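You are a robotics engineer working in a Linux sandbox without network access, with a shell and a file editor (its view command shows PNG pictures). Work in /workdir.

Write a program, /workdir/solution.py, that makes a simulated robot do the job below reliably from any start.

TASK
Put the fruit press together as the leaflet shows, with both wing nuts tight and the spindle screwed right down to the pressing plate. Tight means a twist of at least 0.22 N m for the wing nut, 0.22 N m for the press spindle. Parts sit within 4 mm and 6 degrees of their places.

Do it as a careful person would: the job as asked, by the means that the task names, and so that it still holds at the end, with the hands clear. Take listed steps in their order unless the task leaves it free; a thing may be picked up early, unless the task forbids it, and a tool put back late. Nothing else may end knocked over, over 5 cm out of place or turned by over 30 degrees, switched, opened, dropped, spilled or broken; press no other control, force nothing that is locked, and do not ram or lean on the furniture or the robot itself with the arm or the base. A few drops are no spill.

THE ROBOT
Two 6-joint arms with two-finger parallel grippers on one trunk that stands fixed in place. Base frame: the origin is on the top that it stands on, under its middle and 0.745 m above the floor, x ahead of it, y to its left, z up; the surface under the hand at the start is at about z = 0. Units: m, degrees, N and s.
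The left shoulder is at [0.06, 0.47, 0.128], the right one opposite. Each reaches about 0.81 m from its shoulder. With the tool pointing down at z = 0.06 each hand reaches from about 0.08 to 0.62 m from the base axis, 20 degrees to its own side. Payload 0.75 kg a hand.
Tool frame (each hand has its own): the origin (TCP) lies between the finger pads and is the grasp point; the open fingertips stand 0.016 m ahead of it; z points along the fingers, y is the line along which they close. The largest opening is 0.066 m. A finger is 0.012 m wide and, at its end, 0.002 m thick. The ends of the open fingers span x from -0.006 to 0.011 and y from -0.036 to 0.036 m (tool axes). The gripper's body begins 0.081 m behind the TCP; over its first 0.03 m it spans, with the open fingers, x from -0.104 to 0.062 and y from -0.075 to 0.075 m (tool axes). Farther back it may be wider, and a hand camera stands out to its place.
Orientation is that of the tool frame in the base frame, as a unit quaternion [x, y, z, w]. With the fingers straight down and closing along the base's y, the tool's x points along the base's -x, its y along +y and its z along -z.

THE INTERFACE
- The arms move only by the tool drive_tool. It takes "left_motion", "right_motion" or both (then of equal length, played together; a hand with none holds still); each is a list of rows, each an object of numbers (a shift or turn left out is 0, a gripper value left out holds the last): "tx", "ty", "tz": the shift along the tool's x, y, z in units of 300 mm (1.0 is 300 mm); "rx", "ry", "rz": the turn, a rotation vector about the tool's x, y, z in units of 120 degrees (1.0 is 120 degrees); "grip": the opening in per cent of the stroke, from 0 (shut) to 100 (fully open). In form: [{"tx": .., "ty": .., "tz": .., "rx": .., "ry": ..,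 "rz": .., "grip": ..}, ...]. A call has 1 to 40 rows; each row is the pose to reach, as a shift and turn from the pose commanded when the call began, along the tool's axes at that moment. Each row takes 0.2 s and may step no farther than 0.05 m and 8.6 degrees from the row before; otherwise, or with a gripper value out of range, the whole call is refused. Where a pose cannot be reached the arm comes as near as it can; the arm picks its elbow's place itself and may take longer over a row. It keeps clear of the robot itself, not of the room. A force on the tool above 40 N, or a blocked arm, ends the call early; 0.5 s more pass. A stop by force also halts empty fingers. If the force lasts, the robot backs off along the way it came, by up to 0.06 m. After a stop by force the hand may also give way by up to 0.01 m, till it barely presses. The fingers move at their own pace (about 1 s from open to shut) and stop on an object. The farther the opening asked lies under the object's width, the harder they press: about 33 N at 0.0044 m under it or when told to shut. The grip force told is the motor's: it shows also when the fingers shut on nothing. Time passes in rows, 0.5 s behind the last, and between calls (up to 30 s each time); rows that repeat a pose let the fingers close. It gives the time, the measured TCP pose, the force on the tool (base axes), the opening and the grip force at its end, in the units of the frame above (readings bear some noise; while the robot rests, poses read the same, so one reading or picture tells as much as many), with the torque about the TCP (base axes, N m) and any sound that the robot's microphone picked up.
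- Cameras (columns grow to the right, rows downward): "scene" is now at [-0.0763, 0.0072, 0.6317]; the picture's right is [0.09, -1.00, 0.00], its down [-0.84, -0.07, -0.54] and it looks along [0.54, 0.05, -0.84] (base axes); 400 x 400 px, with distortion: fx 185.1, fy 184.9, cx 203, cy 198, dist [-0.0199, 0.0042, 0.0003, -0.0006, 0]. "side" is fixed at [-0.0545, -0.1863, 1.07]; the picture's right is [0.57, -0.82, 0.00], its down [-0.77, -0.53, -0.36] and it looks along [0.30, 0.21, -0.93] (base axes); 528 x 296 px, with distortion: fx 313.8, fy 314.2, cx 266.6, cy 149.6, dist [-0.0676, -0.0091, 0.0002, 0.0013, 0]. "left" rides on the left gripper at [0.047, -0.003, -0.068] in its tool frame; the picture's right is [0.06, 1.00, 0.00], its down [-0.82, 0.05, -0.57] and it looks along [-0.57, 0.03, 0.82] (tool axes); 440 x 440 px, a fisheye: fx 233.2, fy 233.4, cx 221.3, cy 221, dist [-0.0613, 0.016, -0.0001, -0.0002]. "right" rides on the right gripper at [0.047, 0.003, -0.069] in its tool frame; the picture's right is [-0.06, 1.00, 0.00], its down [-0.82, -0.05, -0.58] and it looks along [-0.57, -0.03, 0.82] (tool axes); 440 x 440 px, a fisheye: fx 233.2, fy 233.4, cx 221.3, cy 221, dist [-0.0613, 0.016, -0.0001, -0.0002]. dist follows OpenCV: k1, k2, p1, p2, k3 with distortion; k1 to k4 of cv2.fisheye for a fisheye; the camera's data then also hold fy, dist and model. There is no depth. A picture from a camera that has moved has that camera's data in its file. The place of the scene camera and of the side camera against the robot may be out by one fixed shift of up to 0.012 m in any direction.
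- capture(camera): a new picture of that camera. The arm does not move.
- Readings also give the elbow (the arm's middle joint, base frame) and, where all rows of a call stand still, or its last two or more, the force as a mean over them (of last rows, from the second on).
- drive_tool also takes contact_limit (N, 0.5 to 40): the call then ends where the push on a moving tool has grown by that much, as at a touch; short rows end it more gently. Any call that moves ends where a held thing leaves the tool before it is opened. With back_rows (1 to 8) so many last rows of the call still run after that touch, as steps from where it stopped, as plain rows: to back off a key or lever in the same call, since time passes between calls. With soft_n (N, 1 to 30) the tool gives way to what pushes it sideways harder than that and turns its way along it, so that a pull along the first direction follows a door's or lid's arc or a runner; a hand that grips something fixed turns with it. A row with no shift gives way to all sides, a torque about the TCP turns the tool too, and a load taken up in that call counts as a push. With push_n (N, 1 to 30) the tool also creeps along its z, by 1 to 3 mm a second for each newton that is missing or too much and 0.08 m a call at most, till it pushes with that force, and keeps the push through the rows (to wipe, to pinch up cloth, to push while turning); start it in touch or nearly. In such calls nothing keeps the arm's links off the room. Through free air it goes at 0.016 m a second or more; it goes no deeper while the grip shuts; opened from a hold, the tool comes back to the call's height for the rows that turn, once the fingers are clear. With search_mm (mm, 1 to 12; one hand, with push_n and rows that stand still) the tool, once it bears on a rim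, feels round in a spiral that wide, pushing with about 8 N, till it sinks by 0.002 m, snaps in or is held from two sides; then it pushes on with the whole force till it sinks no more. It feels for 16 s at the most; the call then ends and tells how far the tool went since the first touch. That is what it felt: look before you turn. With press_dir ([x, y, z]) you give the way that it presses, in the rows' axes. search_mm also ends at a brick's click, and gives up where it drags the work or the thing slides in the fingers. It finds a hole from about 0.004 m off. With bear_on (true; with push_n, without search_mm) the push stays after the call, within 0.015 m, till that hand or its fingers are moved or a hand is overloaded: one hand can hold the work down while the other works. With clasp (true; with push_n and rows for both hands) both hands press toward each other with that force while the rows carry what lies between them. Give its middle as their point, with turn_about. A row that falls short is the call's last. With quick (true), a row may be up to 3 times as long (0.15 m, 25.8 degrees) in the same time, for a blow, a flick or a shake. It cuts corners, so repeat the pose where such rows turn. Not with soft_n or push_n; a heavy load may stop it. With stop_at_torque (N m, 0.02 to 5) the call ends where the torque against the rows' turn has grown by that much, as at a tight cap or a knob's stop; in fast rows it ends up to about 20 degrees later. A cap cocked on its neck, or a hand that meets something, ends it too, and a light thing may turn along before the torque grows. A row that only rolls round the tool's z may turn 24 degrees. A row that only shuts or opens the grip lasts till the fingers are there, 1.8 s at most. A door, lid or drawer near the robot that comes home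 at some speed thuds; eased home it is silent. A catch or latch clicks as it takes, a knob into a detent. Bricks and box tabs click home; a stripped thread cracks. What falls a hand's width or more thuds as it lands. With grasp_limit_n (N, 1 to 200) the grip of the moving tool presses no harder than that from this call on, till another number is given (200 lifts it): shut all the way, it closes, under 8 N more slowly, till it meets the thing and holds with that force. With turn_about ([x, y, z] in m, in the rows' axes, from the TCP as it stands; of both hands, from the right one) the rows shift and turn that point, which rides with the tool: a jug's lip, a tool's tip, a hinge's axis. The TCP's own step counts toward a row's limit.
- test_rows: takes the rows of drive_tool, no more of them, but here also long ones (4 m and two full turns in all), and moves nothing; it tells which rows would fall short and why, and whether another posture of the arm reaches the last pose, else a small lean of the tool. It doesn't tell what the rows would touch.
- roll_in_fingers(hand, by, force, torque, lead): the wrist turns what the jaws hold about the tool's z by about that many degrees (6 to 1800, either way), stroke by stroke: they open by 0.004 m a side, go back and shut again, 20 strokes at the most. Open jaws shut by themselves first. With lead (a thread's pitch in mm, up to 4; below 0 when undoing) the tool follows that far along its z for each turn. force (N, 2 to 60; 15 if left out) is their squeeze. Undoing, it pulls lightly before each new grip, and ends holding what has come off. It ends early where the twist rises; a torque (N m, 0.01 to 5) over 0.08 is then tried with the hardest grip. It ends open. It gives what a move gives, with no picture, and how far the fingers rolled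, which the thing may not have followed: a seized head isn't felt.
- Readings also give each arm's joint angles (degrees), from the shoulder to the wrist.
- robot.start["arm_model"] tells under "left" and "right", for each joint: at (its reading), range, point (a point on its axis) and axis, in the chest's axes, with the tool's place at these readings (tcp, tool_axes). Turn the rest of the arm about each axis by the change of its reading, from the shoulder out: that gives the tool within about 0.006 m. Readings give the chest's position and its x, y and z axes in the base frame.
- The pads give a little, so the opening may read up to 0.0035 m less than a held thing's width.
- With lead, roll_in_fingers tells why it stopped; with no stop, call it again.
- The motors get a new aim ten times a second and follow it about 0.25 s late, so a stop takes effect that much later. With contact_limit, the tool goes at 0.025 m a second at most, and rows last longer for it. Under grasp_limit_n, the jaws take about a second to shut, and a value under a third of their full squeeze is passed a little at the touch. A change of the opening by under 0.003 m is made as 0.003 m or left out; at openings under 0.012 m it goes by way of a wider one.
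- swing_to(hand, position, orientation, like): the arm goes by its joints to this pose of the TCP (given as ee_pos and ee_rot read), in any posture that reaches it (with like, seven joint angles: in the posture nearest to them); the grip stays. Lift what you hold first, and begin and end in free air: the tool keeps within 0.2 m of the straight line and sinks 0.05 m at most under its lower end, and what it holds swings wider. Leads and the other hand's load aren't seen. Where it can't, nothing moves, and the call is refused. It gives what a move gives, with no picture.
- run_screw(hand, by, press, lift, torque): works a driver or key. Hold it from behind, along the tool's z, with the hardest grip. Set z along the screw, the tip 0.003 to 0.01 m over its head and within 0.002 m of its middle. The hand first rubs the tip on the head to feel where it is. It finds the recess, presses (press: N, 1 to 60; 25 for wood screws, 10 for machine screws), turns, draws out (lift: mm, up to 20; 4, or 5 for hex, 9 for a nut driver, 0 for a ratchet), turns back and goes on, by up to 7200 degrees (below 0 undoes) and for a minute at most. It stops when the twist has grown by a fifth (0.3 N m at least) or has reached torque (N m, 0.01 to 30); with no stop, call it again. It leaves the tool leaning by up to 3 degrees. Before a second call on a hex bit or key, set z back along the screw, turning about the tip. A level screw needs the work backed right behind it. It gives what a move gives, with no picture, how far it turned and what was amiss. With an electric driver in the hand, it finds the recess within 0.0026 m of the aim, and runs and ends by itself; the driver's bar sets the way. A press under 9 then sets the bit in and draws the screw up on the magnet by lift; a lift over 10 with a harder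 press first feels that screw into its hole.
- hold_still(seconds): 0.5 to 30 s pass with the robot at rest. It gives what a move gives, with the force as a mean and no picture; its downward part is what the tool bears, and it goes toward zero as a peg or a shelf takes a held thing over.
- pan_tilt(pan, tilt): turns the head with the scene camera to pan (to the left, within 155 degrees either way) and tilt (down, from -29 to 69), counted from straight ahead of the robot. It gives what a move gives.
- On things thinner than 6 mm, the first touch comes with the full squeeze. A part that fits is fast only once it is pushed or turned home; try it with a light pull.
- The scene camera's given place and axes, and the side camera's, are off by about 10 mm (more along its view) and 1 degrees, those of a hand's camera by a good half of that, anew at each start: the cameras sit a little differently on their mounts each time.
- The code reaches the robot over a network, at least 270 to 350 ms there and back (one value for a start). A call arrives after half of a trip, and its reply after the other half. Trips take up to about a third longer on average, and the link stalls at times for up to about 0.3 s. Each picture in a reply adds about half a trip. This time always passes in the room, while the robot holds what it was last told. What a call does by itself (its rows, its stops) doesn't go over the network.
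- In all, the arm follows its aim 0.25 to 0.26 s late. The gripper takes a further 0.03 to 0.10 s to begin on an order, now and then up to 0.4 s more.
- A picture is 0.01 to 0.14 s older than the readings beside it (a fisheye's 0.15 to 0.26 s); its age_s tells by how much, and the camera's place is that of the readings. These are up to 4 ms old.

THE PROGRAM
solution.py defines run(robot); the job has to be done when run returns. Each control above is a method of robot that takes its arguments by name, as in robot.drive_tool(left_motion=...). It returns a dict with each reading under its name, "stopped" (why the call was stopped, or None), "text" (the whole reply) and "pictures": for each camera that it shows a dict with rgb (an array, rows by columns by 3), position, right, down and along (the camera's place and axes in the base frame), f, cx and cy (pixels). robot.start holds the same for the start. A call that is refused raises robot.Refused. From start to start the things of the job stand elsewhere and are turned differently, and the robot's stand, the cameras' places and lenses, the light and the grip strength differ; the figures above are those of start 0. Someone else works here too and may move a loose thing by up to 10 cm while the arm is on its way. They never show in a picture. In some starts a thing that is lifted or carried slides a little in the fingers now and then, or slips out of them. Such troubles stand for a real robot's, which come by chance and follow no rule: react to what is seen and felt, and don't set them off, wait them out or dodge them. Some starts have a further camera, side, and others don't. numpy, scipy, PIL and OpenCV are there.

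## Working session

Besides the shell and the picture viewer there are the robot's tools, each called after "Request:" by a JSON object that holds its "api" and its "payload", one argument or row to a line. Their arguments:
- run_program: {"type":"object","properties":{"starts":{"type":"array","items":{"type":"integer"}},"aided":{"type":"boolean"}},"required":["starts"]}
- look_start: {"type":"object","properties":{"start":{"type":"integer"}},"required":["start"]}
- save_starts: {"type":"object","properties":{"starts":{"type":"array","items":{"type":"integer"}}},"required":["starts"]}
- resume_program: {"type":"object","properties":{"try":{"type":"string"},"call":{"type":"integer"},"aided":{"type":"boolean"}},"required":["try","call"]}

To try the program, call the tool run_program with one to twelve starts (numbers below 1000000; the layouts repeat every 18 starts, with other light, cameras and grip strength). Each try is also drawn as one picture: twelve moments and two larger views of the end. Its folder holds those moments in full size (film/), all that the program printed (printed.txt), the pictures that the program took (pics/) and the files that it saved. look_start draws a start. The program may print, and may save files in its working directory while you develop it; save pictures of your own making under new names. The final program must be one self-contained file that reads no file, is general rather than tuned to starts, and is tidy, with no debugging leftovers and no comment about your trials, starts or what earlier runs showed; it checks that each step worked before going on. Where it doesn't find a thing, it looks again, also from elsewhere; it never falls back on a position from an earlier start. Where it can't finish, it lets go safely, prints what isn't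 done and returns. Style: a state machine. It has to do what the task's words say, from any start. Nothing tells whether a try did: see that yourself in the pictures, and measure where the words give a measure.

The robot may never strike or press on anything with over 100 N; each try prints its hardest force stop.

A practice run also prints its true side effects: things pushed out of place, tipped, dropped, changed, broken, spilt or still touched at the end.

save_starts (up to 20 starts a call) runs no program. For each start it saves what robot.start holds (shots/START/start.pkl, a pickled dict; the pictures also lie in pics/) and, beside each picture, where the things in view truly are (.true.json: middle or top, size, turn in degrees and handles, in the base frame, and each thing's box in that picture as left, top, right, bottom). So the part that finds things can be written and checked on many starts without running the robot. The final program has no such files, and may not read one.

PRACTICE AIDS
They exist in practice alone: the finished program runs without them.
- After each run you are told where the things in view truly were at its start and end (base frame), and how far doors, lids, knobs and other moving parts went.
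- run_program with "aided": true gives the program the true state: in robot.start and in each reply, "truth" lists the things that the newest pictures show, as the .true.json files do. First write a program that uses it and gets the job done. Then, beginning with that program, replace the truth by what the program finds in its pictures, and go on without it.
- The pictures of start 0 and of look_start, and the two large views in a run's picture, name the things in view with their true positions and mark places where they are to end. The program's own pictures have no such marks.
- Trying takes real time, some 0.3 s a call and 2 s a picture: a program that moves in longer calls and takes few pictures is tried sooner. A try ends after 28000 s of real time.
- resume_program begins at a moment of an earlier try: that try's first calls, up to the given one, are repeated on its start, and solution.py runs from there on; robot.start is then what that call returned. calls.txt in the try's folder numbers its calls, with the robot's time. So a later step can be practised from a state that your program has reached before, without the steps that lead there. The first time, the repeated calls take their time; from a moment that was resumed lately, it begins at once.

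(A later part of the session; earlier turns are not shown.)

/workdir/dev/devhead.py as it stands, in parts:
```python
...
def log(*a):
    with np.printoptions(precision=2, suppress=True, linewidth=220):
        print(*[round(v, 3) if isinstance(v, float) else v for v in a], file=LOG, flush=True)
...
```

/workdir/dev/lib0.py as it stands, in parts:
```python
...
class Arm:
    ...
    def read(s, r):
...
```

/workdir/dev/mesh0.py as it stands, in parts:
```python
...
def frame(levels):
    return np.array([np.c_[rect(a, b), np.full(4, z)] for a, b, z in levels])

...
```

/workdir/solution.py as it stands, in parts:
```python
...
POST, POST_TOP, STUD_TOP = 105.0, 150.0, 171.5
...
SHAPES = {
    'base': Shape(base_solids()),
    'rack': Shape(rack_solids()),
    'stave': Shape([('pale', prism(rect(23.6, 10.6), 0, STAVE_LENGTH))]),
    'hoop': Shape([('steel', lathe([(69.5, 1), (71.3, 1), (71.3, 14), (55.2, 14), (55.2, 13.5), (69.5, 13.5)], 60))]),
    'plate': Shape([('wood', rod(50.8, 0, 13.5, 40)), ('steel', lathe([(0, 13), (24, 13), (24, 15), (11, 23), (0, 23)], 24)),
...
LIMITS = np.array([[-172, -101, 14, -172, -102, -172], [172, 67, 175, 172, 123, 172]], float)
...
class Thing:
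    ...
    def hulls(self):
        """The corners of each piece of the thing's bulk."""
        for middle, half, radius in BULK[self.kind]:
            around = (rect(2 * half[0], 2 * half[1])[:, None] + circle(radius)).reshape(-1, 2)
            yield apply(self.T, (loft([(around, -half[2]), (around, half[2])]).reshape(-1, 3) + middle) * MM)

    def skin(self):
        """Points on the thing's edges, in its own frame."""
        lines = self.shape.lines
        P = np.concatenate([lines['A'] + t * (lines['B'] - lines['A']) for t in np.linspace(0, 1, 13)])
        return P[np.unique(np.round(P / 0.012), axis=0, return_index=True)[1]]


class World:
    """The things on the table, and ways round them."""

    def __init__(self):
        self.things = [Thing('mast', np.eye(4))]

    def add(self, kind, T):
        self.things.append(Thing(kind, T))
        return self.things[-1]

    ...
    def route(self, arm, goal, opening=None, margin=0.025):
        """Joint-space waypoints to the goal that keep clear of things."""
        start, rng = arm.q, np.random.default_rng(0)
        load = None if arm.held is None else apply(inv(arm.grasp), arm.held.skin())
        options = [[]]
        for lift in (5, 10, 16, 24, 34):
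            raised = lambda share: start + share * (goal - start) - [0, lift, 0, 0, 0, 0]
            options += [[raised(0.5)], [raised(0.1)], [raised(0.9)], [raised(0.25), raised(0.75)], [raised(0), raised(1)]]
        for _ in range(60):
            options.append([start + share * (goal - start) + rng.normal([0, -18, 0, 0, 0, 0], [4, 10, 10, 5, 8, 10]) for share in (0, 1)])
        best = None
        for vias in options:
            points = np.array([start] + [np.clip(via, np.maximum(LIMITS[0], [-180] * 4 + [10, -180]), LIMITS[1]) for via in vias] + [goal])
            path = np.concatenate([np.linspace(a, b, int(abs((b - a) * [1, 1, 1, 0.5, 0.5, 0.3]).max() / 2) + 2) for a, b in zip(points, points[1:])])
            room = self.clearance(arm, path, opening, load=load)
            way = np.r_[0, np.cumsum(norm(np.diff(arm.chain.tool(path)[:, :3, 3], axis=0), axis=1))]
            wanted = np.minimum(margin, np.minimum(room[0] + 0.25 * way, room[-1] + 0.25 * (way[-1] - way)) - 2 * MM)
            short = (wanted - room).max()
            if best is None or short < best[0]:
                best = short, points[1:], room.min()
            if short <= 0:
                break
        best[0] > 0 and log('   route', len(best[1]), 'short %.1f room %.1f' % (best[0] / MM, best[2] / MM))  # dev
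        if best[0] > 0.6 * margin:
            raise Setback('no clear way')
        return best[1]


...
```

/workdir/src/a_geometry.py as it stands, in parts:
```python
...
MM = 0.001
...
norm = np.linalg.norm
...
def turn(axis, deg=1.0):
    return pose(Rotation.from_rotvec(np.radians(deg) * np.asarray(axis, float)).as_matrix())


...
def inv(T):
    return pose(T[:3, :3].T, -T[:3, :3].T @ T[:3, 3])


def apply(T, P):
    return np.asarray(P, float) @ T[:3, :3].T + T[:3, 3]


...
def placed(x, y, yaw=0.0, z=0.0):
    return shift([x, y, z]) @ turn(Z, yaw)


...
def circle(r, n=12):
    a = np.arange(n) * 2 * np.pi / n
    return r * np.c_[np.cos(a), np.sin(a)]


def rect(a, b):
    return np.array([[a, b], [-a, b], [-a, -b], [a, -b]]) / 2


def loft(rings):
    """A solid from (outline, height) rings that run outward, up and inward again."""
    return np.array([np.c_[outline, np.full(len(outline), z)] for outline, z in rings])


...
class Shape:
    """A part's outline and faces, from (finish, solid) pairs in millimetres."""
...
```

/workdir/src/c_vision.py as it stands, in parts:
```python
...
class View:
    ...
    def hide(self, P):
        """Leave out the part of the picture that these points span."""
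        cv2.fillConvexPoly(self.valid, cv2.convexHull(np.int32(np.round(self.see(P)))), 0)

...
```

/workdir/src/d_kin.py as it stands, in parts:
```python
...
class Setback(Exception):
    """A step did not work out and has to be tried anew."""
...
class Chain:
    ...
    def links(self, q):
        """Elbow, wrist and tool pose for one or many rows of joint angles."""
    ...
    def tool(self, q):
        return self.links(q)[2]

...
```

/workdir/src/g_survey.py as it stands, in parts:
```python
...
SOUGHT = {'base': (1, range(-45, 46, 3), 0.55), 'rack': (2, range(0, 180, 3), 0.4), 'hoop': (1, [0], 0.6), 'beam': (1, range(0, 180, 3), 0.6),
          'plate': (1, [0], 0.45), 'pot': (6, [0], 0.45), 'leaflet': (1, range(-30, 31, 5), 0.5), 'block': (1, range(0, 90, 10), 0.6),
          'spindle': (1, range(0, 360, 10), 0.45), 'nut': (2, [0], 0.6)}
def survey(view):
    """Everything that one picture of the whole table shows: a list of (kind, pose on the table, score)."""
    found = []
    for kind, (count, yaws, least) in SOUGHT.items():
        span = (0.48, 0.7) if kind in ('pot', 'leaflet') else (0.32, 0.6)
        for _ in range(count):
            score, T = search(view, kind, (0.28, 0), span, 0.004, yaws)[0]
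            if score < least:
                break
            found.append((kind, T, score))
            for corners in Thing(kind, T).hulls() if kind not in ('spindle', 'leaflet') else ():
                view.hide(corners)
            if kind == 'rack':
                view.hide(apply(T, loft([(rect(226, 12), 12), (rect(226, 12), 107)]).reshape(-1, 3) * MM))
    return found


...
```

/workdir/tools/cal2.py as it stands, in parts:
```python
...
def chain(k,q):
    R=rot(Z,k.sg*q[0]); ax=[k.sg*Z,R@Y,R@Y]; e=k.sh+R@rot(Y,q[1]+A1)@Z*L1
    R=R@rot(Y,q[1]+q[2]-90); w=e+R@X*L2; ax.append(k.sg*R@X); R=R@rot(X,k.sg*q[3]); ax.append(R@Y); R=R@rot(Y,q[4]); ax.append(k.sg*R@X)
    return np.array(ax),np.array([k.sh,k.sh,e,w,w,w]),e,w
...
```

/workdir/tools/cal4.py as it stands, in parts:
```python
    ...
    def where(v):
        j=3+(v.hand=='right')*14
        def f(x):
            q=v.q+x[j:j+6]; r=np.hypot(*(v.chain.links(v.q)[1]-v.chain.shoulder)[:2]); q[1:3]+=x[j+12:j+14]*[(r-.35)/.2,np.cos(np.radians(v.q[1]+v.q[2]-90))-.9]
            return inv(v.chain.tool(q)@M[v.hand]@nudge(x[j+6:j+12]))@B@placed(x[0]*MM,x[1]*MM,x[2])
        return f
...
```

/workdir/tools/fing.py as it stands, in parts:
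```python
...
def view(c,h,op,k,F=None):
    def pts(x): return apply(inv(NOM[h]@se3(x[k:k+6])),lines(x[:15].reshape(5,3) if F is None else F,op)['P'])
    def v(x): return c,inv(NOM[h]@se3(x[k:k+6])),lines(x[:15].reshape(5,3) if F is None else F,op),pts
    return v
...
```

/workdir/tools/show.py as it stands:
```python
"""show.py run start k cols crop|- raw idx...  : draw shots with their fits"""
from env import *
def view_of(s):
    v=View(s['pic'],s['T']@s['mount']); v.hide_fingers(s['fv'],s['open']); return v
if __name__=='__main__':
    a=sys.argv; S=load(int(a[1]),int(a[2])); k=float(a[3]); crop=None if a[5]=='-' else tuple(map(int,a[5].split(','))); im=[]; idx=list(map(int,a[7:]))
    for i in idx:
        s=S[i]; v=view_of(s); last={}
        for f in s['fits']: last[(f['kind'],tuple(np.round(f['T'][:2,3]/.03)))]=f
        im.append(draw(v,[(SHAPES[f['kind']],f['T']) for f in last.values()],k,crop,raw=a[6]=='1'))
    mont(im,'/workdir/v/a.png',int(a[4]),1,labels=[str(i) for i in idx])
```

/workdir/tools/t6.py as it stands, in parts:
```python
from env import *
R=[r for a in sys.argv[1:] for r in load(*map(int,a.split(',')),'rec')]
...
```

View /workdir/v/a.png

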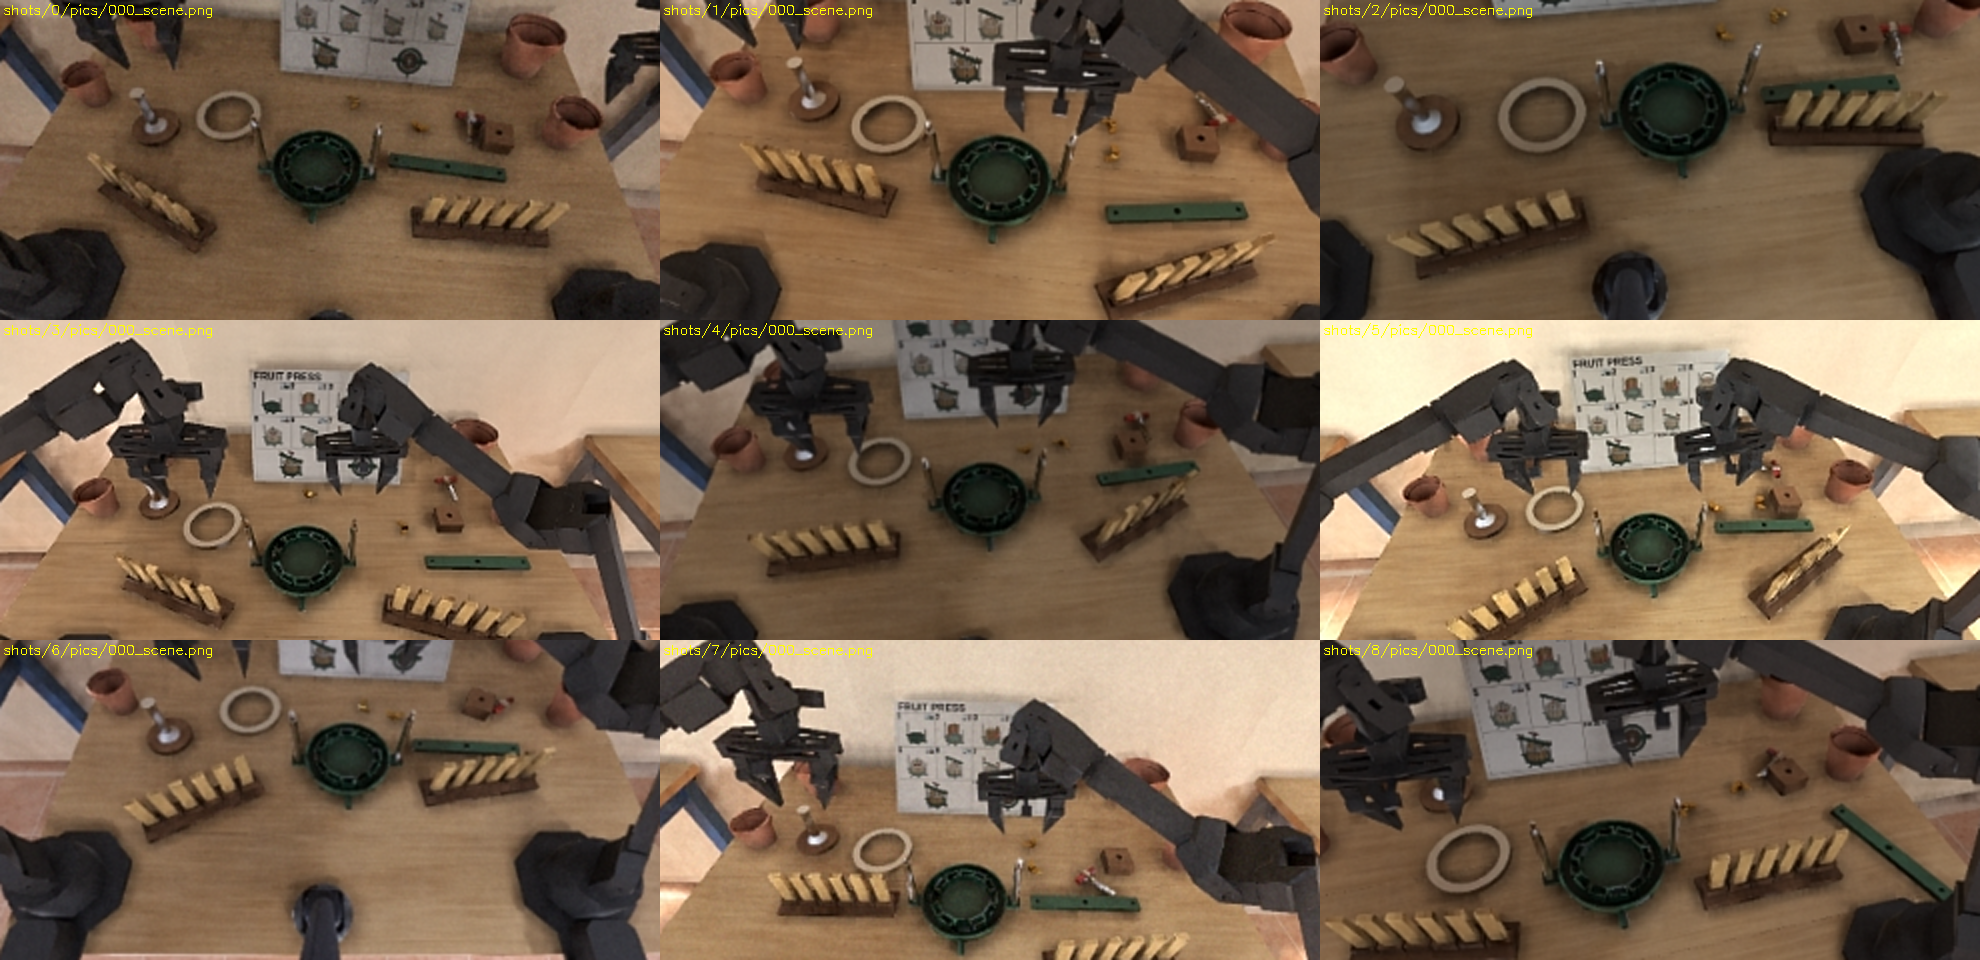

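View /workdir/v/b.png

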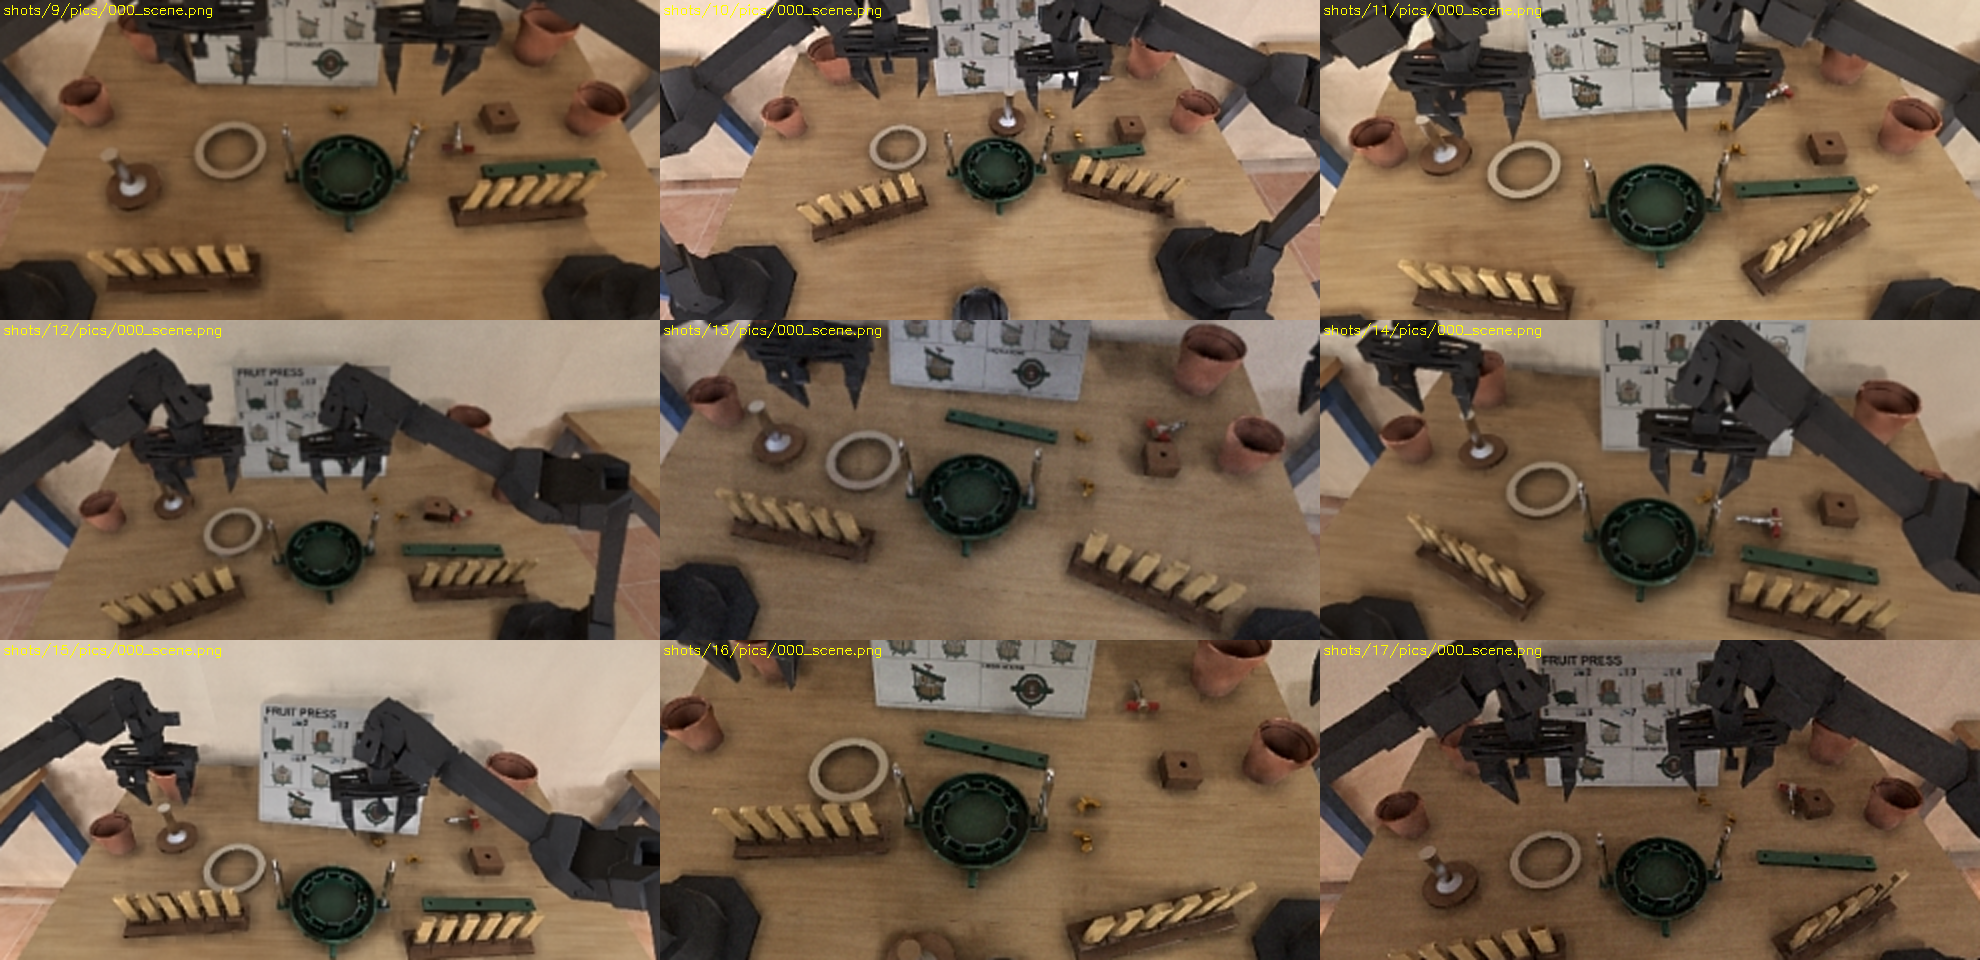

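```bash
cd /workdir; cat dev/e6.py dev/e7.py; sed -n '/CHECKPOINT staves/,$p' runs/009_start0/log.txt | grep -v settle | cut -c1-190 | head -70; grep -A14 "^plan stave" runs/009_start0/log.txt | cut -c1-170 | sed -n 1,32p
```

```text
def run(robot):
    job = Job(robot); job.look_round(); job.gauge(); W = job.world
    for arm, ks in ((job.left, (3, 2, 4, 1, 5, 0)), (job.right, (9, 10, 8, 11, 7, 6))):
        rack = max(job.world.all('rack'), key=lambda r: r.T[1, 3] * arm.chain.shoulder[1])
        job.find_rack(arm, rack)
        for k in ks: log('RESULT', k, job.set_stave(arm, rack, k) / MM, arm.reply['clock'])
        job.park(arm)
    checkpoint(job, 'staves')
    log('RESULT hoop', job.mount(job.left, W.all('hoop')[0], up(0.1105) @ turn(Z, 15), HOOP_GRASPS, TWELFTH_TURNS, 0.016, 0.011, [1, 1, 1, 1, 1, 0.01]))
    checkpoint(job, 'hoop')
    log('RESULT plate', job.mount(job.left, W.all('plate')[0], up(0.023), PLATE_GRASPS, TWELFTH_TURNS, 0.027, 0.102, [1, 1, 1, 2, 2, 0.01]))
    job.park(job.left); checkpoint(job, 'plate')
    log('RESULT beam', job.mount(job.right, W.all('beam')[0], up(0.150) @ turn(Z, 90), BEAM_GRASPS, HALF_TURNS, 0.030, 0.0215, [1.5, 0.7, 0.7, 0.7, 1, 1]))
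    job.park(job.right); checkpoint(job, 'beam')
def nearest(job, thing):
    return min(job.arms, key=lambda arm: norm(arm.chain.shoulder[:2] - thing.T[:2, 3]))
def run(robot):
    job = Job(robot); job.look_round(); job.gauge(); W = job.world
    for arm in job.arms:
        job.find_rack(arm, max(W.all('rack'), key=lambda r: r.T[1, 3] * arm.chain.shoulder[1]))
        for thing in W.all('nut') + W.all('spindle') + W.all('block'):
            if nearest(job, thing) is arm:
                for d, tilts in ((0.27, (0, 20, 40)), (0.15, (0, 20, 40))):
                    try: job.face(arm, thing.T[:3, 3], d, tilts=tilts, room=0.02); log('VIEW', thing.kind, d, arm.look().dev, thing.T[:3, 3] / MM)
                    except Setback as e: log('noview', thing.kind, d, e)
        job.park(arm)
    beam = W.all('beam')[0]; arm = nearest(job, beam)
    log('RESULT beam', job.mount(arm, beam, up(0.150) @ turn(Z, 90), BEAM_GRASPS, HALF_TURNS, 0.030, 0.0215, [1.5, 0.7, 0.7, 0.7, 1, 1]))
    job.park(arm); checkpoint(job, 'beam')
CHECKPOINT staves call 258 clock 294.1 528.2
search hoop 0.664
  fit 38 hoop 0.72 [-3.92  4.71 -0.23] [-0. -0. -0.]
plan hoop 3 merit 5.965 12.0 2.971 lean 10.0 [ 20.73  35.58  77.65  10.45  63.58 -73.67] [ 49.82  27.59  69.42   4.4   73.97 -26.03]
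  fit 39 hoop 0.72 [-0.66  1.   -0.34] [ 0.18 -0.03 -0.  ]
gripped 0.015 32.7 [0.04 0.31 0.93]
  fit 40 hoop 0.59 [1.24 0.25 0.  ] [-0.36 -0.37  0.  ]
  fit 41 hoop 0.61 [ 0.46  0.07 -0.97] [-0.2   1.35  0.  ]
  fit 41 base 0.41 [ 0.21 -0.33  0.26] [-0.01  0.    0.07]
  lower aim 5.0 0 [-0.17 -0.25  5.5 ] [4.2, -6.6, -0.5]
  lower aim -3.0 0 [ 1.28 -0.79  0.04] [1.2, -0.9, 2.0]
  fit 42 hoop 0.65 [ 0.04 -0.01  0.12] [-1.2  -0.01  0.  ]
  fit 43 hoop 0.68 [ 0.1  -0.57 -0.27] [ 0.23 -0.41 -0.  ]
RESULT hoop 0.0
CHECKPOINT hoop call 281 clock 563.9 528.2
search plate 0.895
  fit 44 plate 0.59 [-3.7   0.33  0.08] [-0.05 -0.03  0.  ]
plan plate 4 merit 16.8 12.0 12.0 lean 25.0 [  -4.38    5.04  109.63   26.78   69.57 -104.82] [ 52.04  15.77  89.91  18.36  55.53 -45.86]
  fit 45 plate 0.57 [-0.8  -0.19 -0.23] [-0.1   0.31  0.  ]
gripped 0.024 33.3 [-0.99  0.05  1.38]
  fit 46 plate 0.61 [-0.87  0.4  -0.14] [-0.25  0.69  0.  ]
  fit 47 plate 0.64 [0.02 0.01 0.  ] [ 0.08  0.11 -0.  ]
  fit 47 base 0.32 [ 0.17  0.2  -0.  ] [ 0.   -0.    0.02]
  lower aim 96.0 0 [-0.19  0.16 93.93] [5.3, -5.0, 0.5]
  lower aim -3.0 0 [ 0.35 -3.48  3.12] [0.0, 0.9, 7.5]
  lower aim -3.0 0.002 [ 1.48 -4.42  3.03] [3.1, -4.1, 3.8]
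  lower aim -3.0 0.004 [ 1.74 -3.23  2.67] [4.3, -3.8, 1.7]
  fit 48 plate 0.67 [-0.04  0.28 -0.48] [ 0.69  1.56 -0.  ]
  fit 49 plate 0.67 [0.32 0.43 3.09] [ 0.54 -0.16  0.  ]
RESULT plate 0.003
CHECKPOINT plate call 304 clock 613.8 528.2
search beam 1.0
  fit 50 beam 0.70 [ 4.19 -7.4   0.06] [0.   0.   0.09]
plan beam 3 merit 16.8 12.0 12.0 lean 30.0 [ 27.58  12.38 123.08  45.36  36.58 -93.32] [ 57.82  28.32  65.4   17.67  61.42 -37.29]
  fit 51 beam 0.71 [-0.43 -1.17 -0.26] [0.01 0.02 0.04]
gripped 0.03 33.0 [-0.69  0.01  1.07]
  fit 52 beam 0.58 [ 0.07  0.16 -0.31] [-0.07 -0.25  0.2 ]
  fit 53 beam 0.53 [ 0.12  0.02 -0.14] [-0.04  0.13  0.07]
  fit 53 base 0.01 [-0.19 -0.1  -0.01] [-0.  0.  0.]
  lower aim 15.5 0 [-0.37  0.24 20.42] [2.4, 4.8, -0.5]
  lower aim 15.5 0.002 [ 0.7  -0.75 14.1 ] [-4.0, -5.3, -4.9]
  lower aim -3.0 0 [0.42 0.13 0.59] [0.1, 0.7, 0.0]
  fit 54 beam 0.55 [ 0.07 -0.01 -0.29] [ 0.04  0.75 -0.07]
  fit 55 beam 0.58 [-0.15  0.56  0.92] [-0.11  0.65  0.28]
RESULT beam 0.001
CHECKPOINT beam call 329 clock 613.8 658.7
plan stave 6 merit 13.925 12.0 12.0 lean 38.0 [ 79.34   3.01 119.84 -21.96  89.1  149.17] [ 69.03  11.45 104.98 -43.42  56.78  91.51]
plan stave 6 merit 13.925 12.0 12.0 lean 38.0 [ -17.57   -6.84  131.5    26.63   84.16 -143.42] [ 69.03  11.45 104.98 -43.42  56.78  91.51]
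  fit 13 stave 0.70 [ 1.96 -0.31 -0.15] [0.03 0.05 0.34]
   settle [-0.6   0.78 -0.89]
gripped 0.01 33.2 [-0.14 -1.05 -0.37]
  fit 14 stave 0.66 [-1.16 -0.73 -0.12] [0.97 0.09 1.05]
  fit 14 base 0.61 [-0.26 -0.02  0.53] [-0.   -0.03  0.17]
   settle [-1.09 -0.13 -0.11]
   settle [ 0.04 -1.31  1.74]
   settle [ 0.42 -0.53  1.43]
  lower aim 10.5 0 [ 0.66  0.02 10.81] [1.6, -0.2, 2.4]
  lower aim -3.0 0 [ 1.14 -0.32 -1.08] [-0.4, -0.6, 4.8]
RESULT 3 -1.083 112.1
plan stave 6 merit 14.494 12.0 10.079 lean 15.0 [ 62.46 -14.9  131.82 -12.3   72.86 131.01] [  49.49   34.63   60.89    5.02   98.62 -160.34]
plan stave 6 merit 14.494 12.0 10.079 lean 15.0 [ 22.62 -25.68 140.66 -16.7   64.85  93.65] [  49.49   34.63   60.89    5.02   98.62 -160.34]
  fit 15 stave 0.62 [1.19 0.25 0.01] [ 0.29 -0.01  0.45]
   settle [0.05 1.08 0.38]
gripped 0.01 33.0 [ 1.04 -0.24  0.88]
  fit 16 stave 0.69 [-0.6   0.24  0.56] [0.66 0.32 0.83]
  fit 16 base 0.60 [ 0.06 -0.19  0.27] [-0.   -0.02 -0.18]
   settle [ 0.11 -0.06  2.89]
   settle [ 0.54 -1.45  2.49]
   settle [ 1.3  -0.7   2.15]
  lower aim 10.5 0 [ 0.91 -1.   15.02] [5.0, -5.9, 4.2]
  lower aim 10.5 0.002 [ 0.08 -0.03 12.9 ] [4.0, -4.7, 0.9]
  lower aim -3.0 0 [ 0.5  -0.32  1.05] [-1.7, -0.3, 2.9]
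RESULT 2 1.051 155.9
plan stave 8 merit 15.496 12.0 10.913 lean 15.0 [ 54.87 -19.83 136.15 -13.95  71.46 124.79] [ 64.3   17.92  88.14 -15.45  75.62  98.41]
plan stave 8 merit 15.496 12.0 10.913 lean 15.0 [ 22.62 -25.68 140.66 -16.7   64.85  93.65] [ 64.3   17.92  88.14 -15.45  75.62  98.41]
  fit 17 stave 0.67 [ 0.89 -0.83  0.05] [-0.28 -0.08  2.16]
   settle [ 0.2  -0.12 -0.13]
gripped 0.01 33.3 [0.09 0.54 1.69]
```

```bash
cd /workdir; cat > src/f_world.py <<'EOF'


# --------------------------------------------------------------------- world

# Room that things take: (middle, half sizes, corner radius round z), in millimetres.
BULK = {
    'base': [((0, 0, 21), (0, 0, 22), 90), ((-100, 0, 14), (10, 7, 14), 0), ((0, 0, 12), (14, 119, 12), 0)] +
            [((0, y, top / 2), (0, 0, top / 2), r) for y in (POST, -POST) for top, r in ((POST_TOP, 7.5), (STUD_TOP, 4))],
    'rack': [((0, 0, 6), (125, 30, 6), 0), ((0, 0, 14), (118, 11, 14), 0)],
    'stave': [((0, 0, 47.5), (12, 5.5, 47.5), 0)],
    'hoop': [((x, y, 7), (0, 0, 7), 9) for x, y in circle(63, 28)],
    'plate': [((0, 0, 7), (0, 0, 7), 51), ((0, 0, 56), (0, 0, 56.5), 14)],
    'beam': [((0, 0, 6), (119, 15, 6), 0)],
    'nut': [((0, 0, 6), (0, 0, 6), 9), ((0, 0, 13), (21, 2, 10), 0)],
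    'spindle': [((0, 0, 33), (0, 0, 33), 6), ((0, 0, 76), (32, 7.5, 7.5), 0), ((0, 0, 76), (0, 0, 10), 11)],
    'block': [((0, 0, 17), (30, 30, 18), 0)],
    'pot': [((0, 0, 55), (0, 0, 55), 58)],
    'leaflet': [((20, 0, 150), (25, 235, 155), 0)],
    'mast': [((0, 0, 300), (0, 0, 300), 25), ((0, 0, 20), (0, 0, 20), 50)],
    'shoulder': [((0, 0, 80), (0, 0, 80), 60), ((0, 0, 12), (0, 0, 12), 105)],
}
# Balls that cover the gripper: centre and radius in the tool's frame, and the way that each goes as the fingers open.
FINGER_BALLS = [(1, 1.5, 14.5, 2), (7.5, 1.5, 14.5, 2), (0, 3, 6, 3.5), (8, 3.5, 6, 3.5), (-2, 5, -4, 5), (8, 6, -4, 5), (-4, 7, -16, 7),
                (8, 10, -16, 7), (-8, 9, -30, 8), (10, 15, -30, 8), (-13, 12, -46, 11), (10, 20, -44, 11), (-12, 20, -66, 16), (8, 24, -64, 16)]
BODY_BALLS = [(-3, y, -102, 23) for y in (-54, -27, 0, 27, 54)] + [(-82, 0, -106, 27), (-50, 0, -120, 25), (48, 0, -76, 14), (44, 0, -100, 18),
                                                                    (0, 0, -135, 38), (0, 0, -170, 38), (0, 0, -200, 42)]
GRIPPER = np.array([(x, side * y, z, r, side) for side in (1, -1) for x, y, z, r in FINGER_BALLS] +
                   [(*ball, 0) for ball in BODY_BALLS]) * [MM, MM, MM, MM, 0.5]


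class Thing:
    """Something on the table. `seen` tells whether its pose stands on a close look, `sure` whether a second one agreed."""

    def __init__(self, kind, T):
        self.kind, self.T, self.shape = kind, T, SHAPES.get(kind)
        self.seen = self.sure = False
        self.holder, self.riders = None, []
        self.hulls = []
        for middle, half, radius in BULK[kind]:
            around = (rect(2 * half[0], 2 * half[1])[:, None] + circle(radius)).reshape(-1, 2)
            self.hulls.append((loft([(around, -half[2]), (around, half[2])]).reshape(-1, 3) + middle) * MM)
        self.corners = np.concatenate(self.hulls)

    @property
    def middle(self):
        return apply(self.T, (self.corners.min(0) + self.corners.max(0)) / 2)

    def attach(self, holder):
        if self.holder:
            self.holder.riders.remove(self)
        self.holder = holder
        if holder:
            holder.riders.append(self)

    def family(self):
        """The thing and all that stands on it."""
        return [self] + [thing for rider in self.riders for thing in rider.family()]

    def move(self, T):
        motion = T @ inv(self.T)
        for thing in self.family():
            thing.T = motion @ thing.T

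    def laden(self):
        return Shape([(finish, apply(inv(self.T) @ thing.T, grid * MM) / MM) for thing in self.family() for finish, grid in thing.shape.solids])

    def skin(self):
        """Points on the thing's edges, in its own frame."""
        lines = self.shape.lines
        P = np.concatenate([lines['A'] + t * (lines['B'] - lines['A']) for t in np.linspace(0, 1, 13)])
        return P[np.unique(np.round(P / 0.012), axis=0, return_index=True)[1]]

    def distance(self, P):
        local, best = apply(inv(self.T), P) / MM, np.inf
        for middle, half, radius in BULK[self.kind]:
            d = abs(local - middle) - half
            side = np.hypot(np.maximum(d[..., 0], 0), np.maximum(d[..., 1], 0)) + np.minimum(d[..., :2].max(-1), 0) - radius
            best = np.minimum(best, np.hypot(np.maximum(side, 0), np.maximum(d[..., 2], 0)) + np.minimum(np.maximum(side, d[..., 2]), 0))
        return best * MM


class World:
    """The things on the table, and ways round them."""

    def __init__(self, arms):
        self.things = [Thing('mast', np.eye(4))] + [Thing('shoulder', placed(*arm.chain.shoulder[:2])) for arm in arms]

    def add(self, kind, T):
        self.things.append(Thing(kind, T))
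        return self.things[-1]

    def all(self, kind):
        return [thing for thing in self.things if thing.kind == kind]

    def distance(self, P, cap, skip=(), radius=0.0):
        """How far each ball is from the nearest thing, up to a cap."""
        shape, radius = P.shape[:-1], np.broadcast_to(radius, P.shape[:-1]).ravel()
        P, least = P.reshape(-1, 3), np.full(len(radius), cap)
        for thing in self.things:
            if thing not in skip:
                corners, near = apply(thing.T, thing.corners), np.arange(len(P))
                for k in (1, 2, 0):
                    near = near[abs(P[near, k] - (corners[:, k].min() + corners[:, k].max()) / 2) < np.ptp(corners[:, k]) / 2 + radius[near] + cap]
                if len(near):
                    least[near] = np.minimum(least[near], thing.distance(P[near]) - radius[near])
        return least.reshape(shape)

    def clearance(self, arm, angles, opening, cap, skip=(), load=np.zeros((0, 3))):
        """The least distance from the arm and its load to anything, for each row of joint angles.

        Fingertips may work close to the table, so their height counts fourfold."""
        elbow, wrist, T = arm.chain.links(angles)
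        balls = np.r_[GRIPPER, np.c_[load, np.zeros((len(load), 2))]]
        local = balls[:, :3] + np.multiply.outer(opening, balls[:, 4:] * Y)
        share = np.linspace(0.1, 0.9, 9)[:, None]
        forearm = wrist[..., None, :] + share * (elbow - wrist)[..., None, :]
        P = np.concatenate([local @ np.swapaxes(T[..., :3, :3], -1, -2) + T[..., None, :3, 3], forearm], -2)
        radius = np.r_[balls[:, 3], [0.038] * len(share)]
        height = (P[..., 2] - radius) * np.where((radius > 0) & (radius < 6 * MM), 4, 1)
        return np.minimum(height, self.distance(P, cap, [arm.held, *skip], radius)).min(-1)

    def route(self, arm, goal, opening, margin=0.025):
        """Joint-space waypoints to the goal that keep clear of things."""
        start, rng = arm.q, np.random.default_rng(0)
        load = apply(inv(arm.grasp), arm.held.skin()) if arm.held else np.zeros((0, 3))
        raised = lambda share, lift: start + share * (goal - start) - [0, lift, 0, 0, 0, 0]
        options = [[]] + [[raised(share, lift) for share in shares]
                          for lift in (5, 10, 16, 24, 34) for shares in ((0.5,), (0.1,), (0.9,), (0.25, 0.75), (0, 1))]
        options += [[raised(share, 18) + rng.normal(0, [4, 10, 10, 5, 8, 10]) for share in (0, 1)] for _ in range(80)]
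        best = np.inf, None
        for vias in options:
            points = np.array([start] + [np.clip(via, *LIMITS) for via in vias] + [goal])
            path = np.concatenate([np.linspace(a, b, int(abs((b - a) * [1, 1, 1, 0.5, 0.5, 0.3]).max() / 1.5) + 2) for a, b in zip(points, points[1:])])
            room = self.clearance(arm, path, opening, margin, load=load)
            way = np.r_[0, np.cumsum(norm(np.diff(arm.chain.tool(path)[:, :3, 3], axis=0), axis=1))]
            wanted = np.minimum(margin, np.minimum(room[0] + 0.25 * way, room[-1] + 0.25 * (way[-1] - way))) - 2 * MM
            best = min(best, ((wanted - room).max(), points[1:]), key=lambda pair: pair[0])
            if best[0] <= 0:
                break
        best[0] > 0 and log('   route', len(best[1]), 'short %.1f' % (best[0] / MM))  # dev
        if best[0] > 0.5 * margin:
            raise Setback('no clear way')
        return best[1]
EOF
python - <<'EOF'
p='/workdir/src/g_survey.py'; s=open(p).read()
s=s.replace("'leaflet': (1, range(-30, 31, 5), 0.5)","'leaflet': (1, range(-30, 31, 3), 0.45)")
s=s.replace("found.append((kind, T, score))","found.append((kind, T @ turn(Y, 30 * (kind == 'leaflet')), score))")
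s=s.replace("""            for corners in Thing(kind, T).hulls() if kind not in ('spindle', 'leaflet') else ():
                view.hide(corners)
""","""            for corners in Thing(kind, T).hulls if kind not in ('spindle', 'leaflet') else ():
                view.hide(apply(T, corners))
""")
open(p,'w').write(s)
EOF
cat tools/t6.py; sed -i 's/^from env import \*/from env import */' tools/show.py; python tools/nut1.py nut | cut -c1-150 | head -40
```

```text
from env import *
R=[r for a in sys.argv[1:] for r in load(*map(int,a.split(',')),'rec')]
def lever(C,q):
    P=lambda q:(lambda e,w,T:np.stack([e[...,2],w[...,2],T[...,2,3]-w[...,2],T[...,2,0]],-1))(*C.links(q))
    return (P(q+1e-3*np.eye(6))-P(q))/1e-3*57.3
rows=[(h,lever(Chain(h),r1),o[-1]-r1,way,abs(r1-r0),held,len(o)) for h,r0,o,r1,way,F,M,held in R]
for j in range(6):
    sel=[r for r in rows if r[3][j]!=0 and r[4][j]>.15 and r[5] in(None,'stave')]
    L=np.array([r[1][j] for r in sel]); y=np.array([r[2][j] for r in sel]); w=np.array([r[3][j] for r in sel]); left=np.array([r[0]=='left' for r in sel])
    cols={0:[],1:[0,1,2],2:[1,2],3:[2,3],4:[2,3],5:[3]}[j]; g=L[:,cols]; main=L[:,cols[0] if j!=1 else 1] if cols else 0*y
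    A=np.c_[g,w,w*abs(main)]; k=np.ones(len(y),bool)
    for _ in range(3): c=np.linalg.lstsq(A[k],y[k],rcond=None)[0]; e=y-A@c; k=abs(e)<3*e[k].std()
    print(j+1,len(y),c,'sd %.3f'%e[k].std(),'out',(~k).sum(),'L/R %.2f %.2f'%(e[k&left].mean(),e[k&~left].mean()))
1 0.27 14 [ 1.   -0.01] match 0.81 0.53 fit 0.62 [ 481.36 -148.62    9.  ] -147 roll 0 tilt 89 0.0s
1 0.15 15 [1.   0.04] match 0.74 0.53 fit 0.60 [ 482.31 -148.71    8.98] -148 roll -1 tilt 89 0.1s
1 0.27 16 [ 1.   -0.09] match 0.76 0.58 fit 0.64 [ 411.03 -152.54    8.96] 155 roll -1 tilt 89 0.0s
1 0.15 17 [1.   0.13] match 0.74 0.54 fit 0.63 [ 411.69 -153.08    8.99] 153 roll -4 tilt 91 0.1s
2 0.27 14 [0.95 0.65] match 0.64 0.37 fit 0.65 [ 433.32 -218.09    8.98] 27 roll -1 tilt 90 0.0s
2 0.27 16 [ 1.   -0.08] match 0.70 0.43 fit 0.67 [ 466.45 -326.      8.97] -51 roll -1 tilt 91 0.0s
2 0.15 17 [1.   0.17] match 0.72 0.48 fit 0.66 [ 465.54 -326.13    8.84] -51 roll 0 tilt 90 0.1s
3 0.27 13 [1.   0.18] match 0.70 0.59 fit 0.67 [543.23  44.15   8.98] 52 roll -1 tilt 90 0.0s
3 0.15 14 [1.   0.25] match 0.77 0.57 fit 0.71 [543.97  42.65   8.8 ] 54 roll 0 tilt 91 0.1s
3 0.27 16 [ 1.   -0.33] match 0.83 0.55 fit 0.67 [ 424.32 -197.78    8.96] -171 roll -1 tilt 90 0.0s
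3 0.15 17 [ 0.98 -0.33] match 0.79 0.48 fit 0.64 [ 424.86 -197.17    8.74] -171 roll -3 tilt 90 0.1s
5 0.27 14 [ 1.   -0.24] match 0.79 0.54 fit 0.64 [ 435.55 -228.67    9.  ] 48 roll -0 tilt 91 0.0s
5 0.15 15 [ 1.   -0.33] match 0.75 0.48 fit 0.62 [ 437.24 -229.16    8.94] 46 roll -1 tilt 91 0.1s
5 0.27 16 [1.   0.25] match 0.64 0.52 fit 0.61 [ 445.44 -345.91    8.96] -15 roll 1 tilt 92 0.0s
5 0.15 17 [1.   0.24] match 0.65 0.44 fit 0.60 [ 445.5  -345.79    8.92] -15 roll 1 tilt 92 0.1s
6 0.27 14 [ 1.   -0.04] match 0.76 0.57 fit 0.68 [ 457.52 -176.02    8.92] 81 roll -0 tilt 90 0.0s
6 0.15 15 [1.   0.25] match 0.70 0.50 fit 0.68 [ 458.81 -174.97    8.95] 83 roll 0 tilt 92 0.1s
8 0.27 14 [ 1.   -0.25] match 0.80 0.50 fit 0.66 [ 456.07 -336.94    8.94] -82 roll 3 tilt 91 0.0s
8 0.15 15 [ 0.92 -0.33] match 0.52 0.43 fit 0.66 [ 456.4  -336.94    8.86] -82 roll 4 tilt 89 0.1s
8 0.27 16 [ 1.   -0.33] match 0.78 0.52 fit 0.67 [ 456.69 -337.79    8.95] -83 roll 1 tilt 92 0.0s
8 0.15 17 [ 0.78 -0.04] match 0.45 0.40 fit 0.63 [ 456.4  -337.03    8.82] -81 roll 2 tilt 89 0.1s
9 0.27 14 [1.   0.29] match 0.72 0.48 fit 0.60 [506.29 -38.31   9.02] 81 roll 0 tilt 90 0.0s
9 0.15 15 [1.   0.31] match 0.76 0.51 fit 0.62 [506.51 -38.24   9.13] 81 roll 0 tilt 90 0.1s
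9 0.27 16 [ 1.   -0.19] match 0.79 0.50 fit 0.67 [ 457.43 -205.3     8.99] 56 roll -2 tilt 90 0.0s
9 0.15 17 [ 1.   -0.08] match 0.76 0.48 fit 0.60 [ 457.47 -207.14    8.95] 55 roll -4 tilt 89 0.1s
15 0.27 14 [1.   0.11] match 0.84 0.49 fit 0.68 [ 450.04 -190.47    8.96] -81 roll 4 tilt 91 0.0s
15 0.15 15 [1.  0.2] match 0.81 0.49 fit 0.65 [ 450.17 -190.31    9.01] -79 roll -4 tilt 89 0.1s
15 0.27 16 [ 1.   -0.17] match 0.66 0.34 fit 0.66 [ 501.29 -110.39    8.99] 80 roll -0 tilt 0 0.0s
15 0.15 17 [ 1.   -0.01] match 0.68 0.29 fit 0.63 [ 502.97 -111.      9.06] 80 roll 0 tilt 0 0.1s
```

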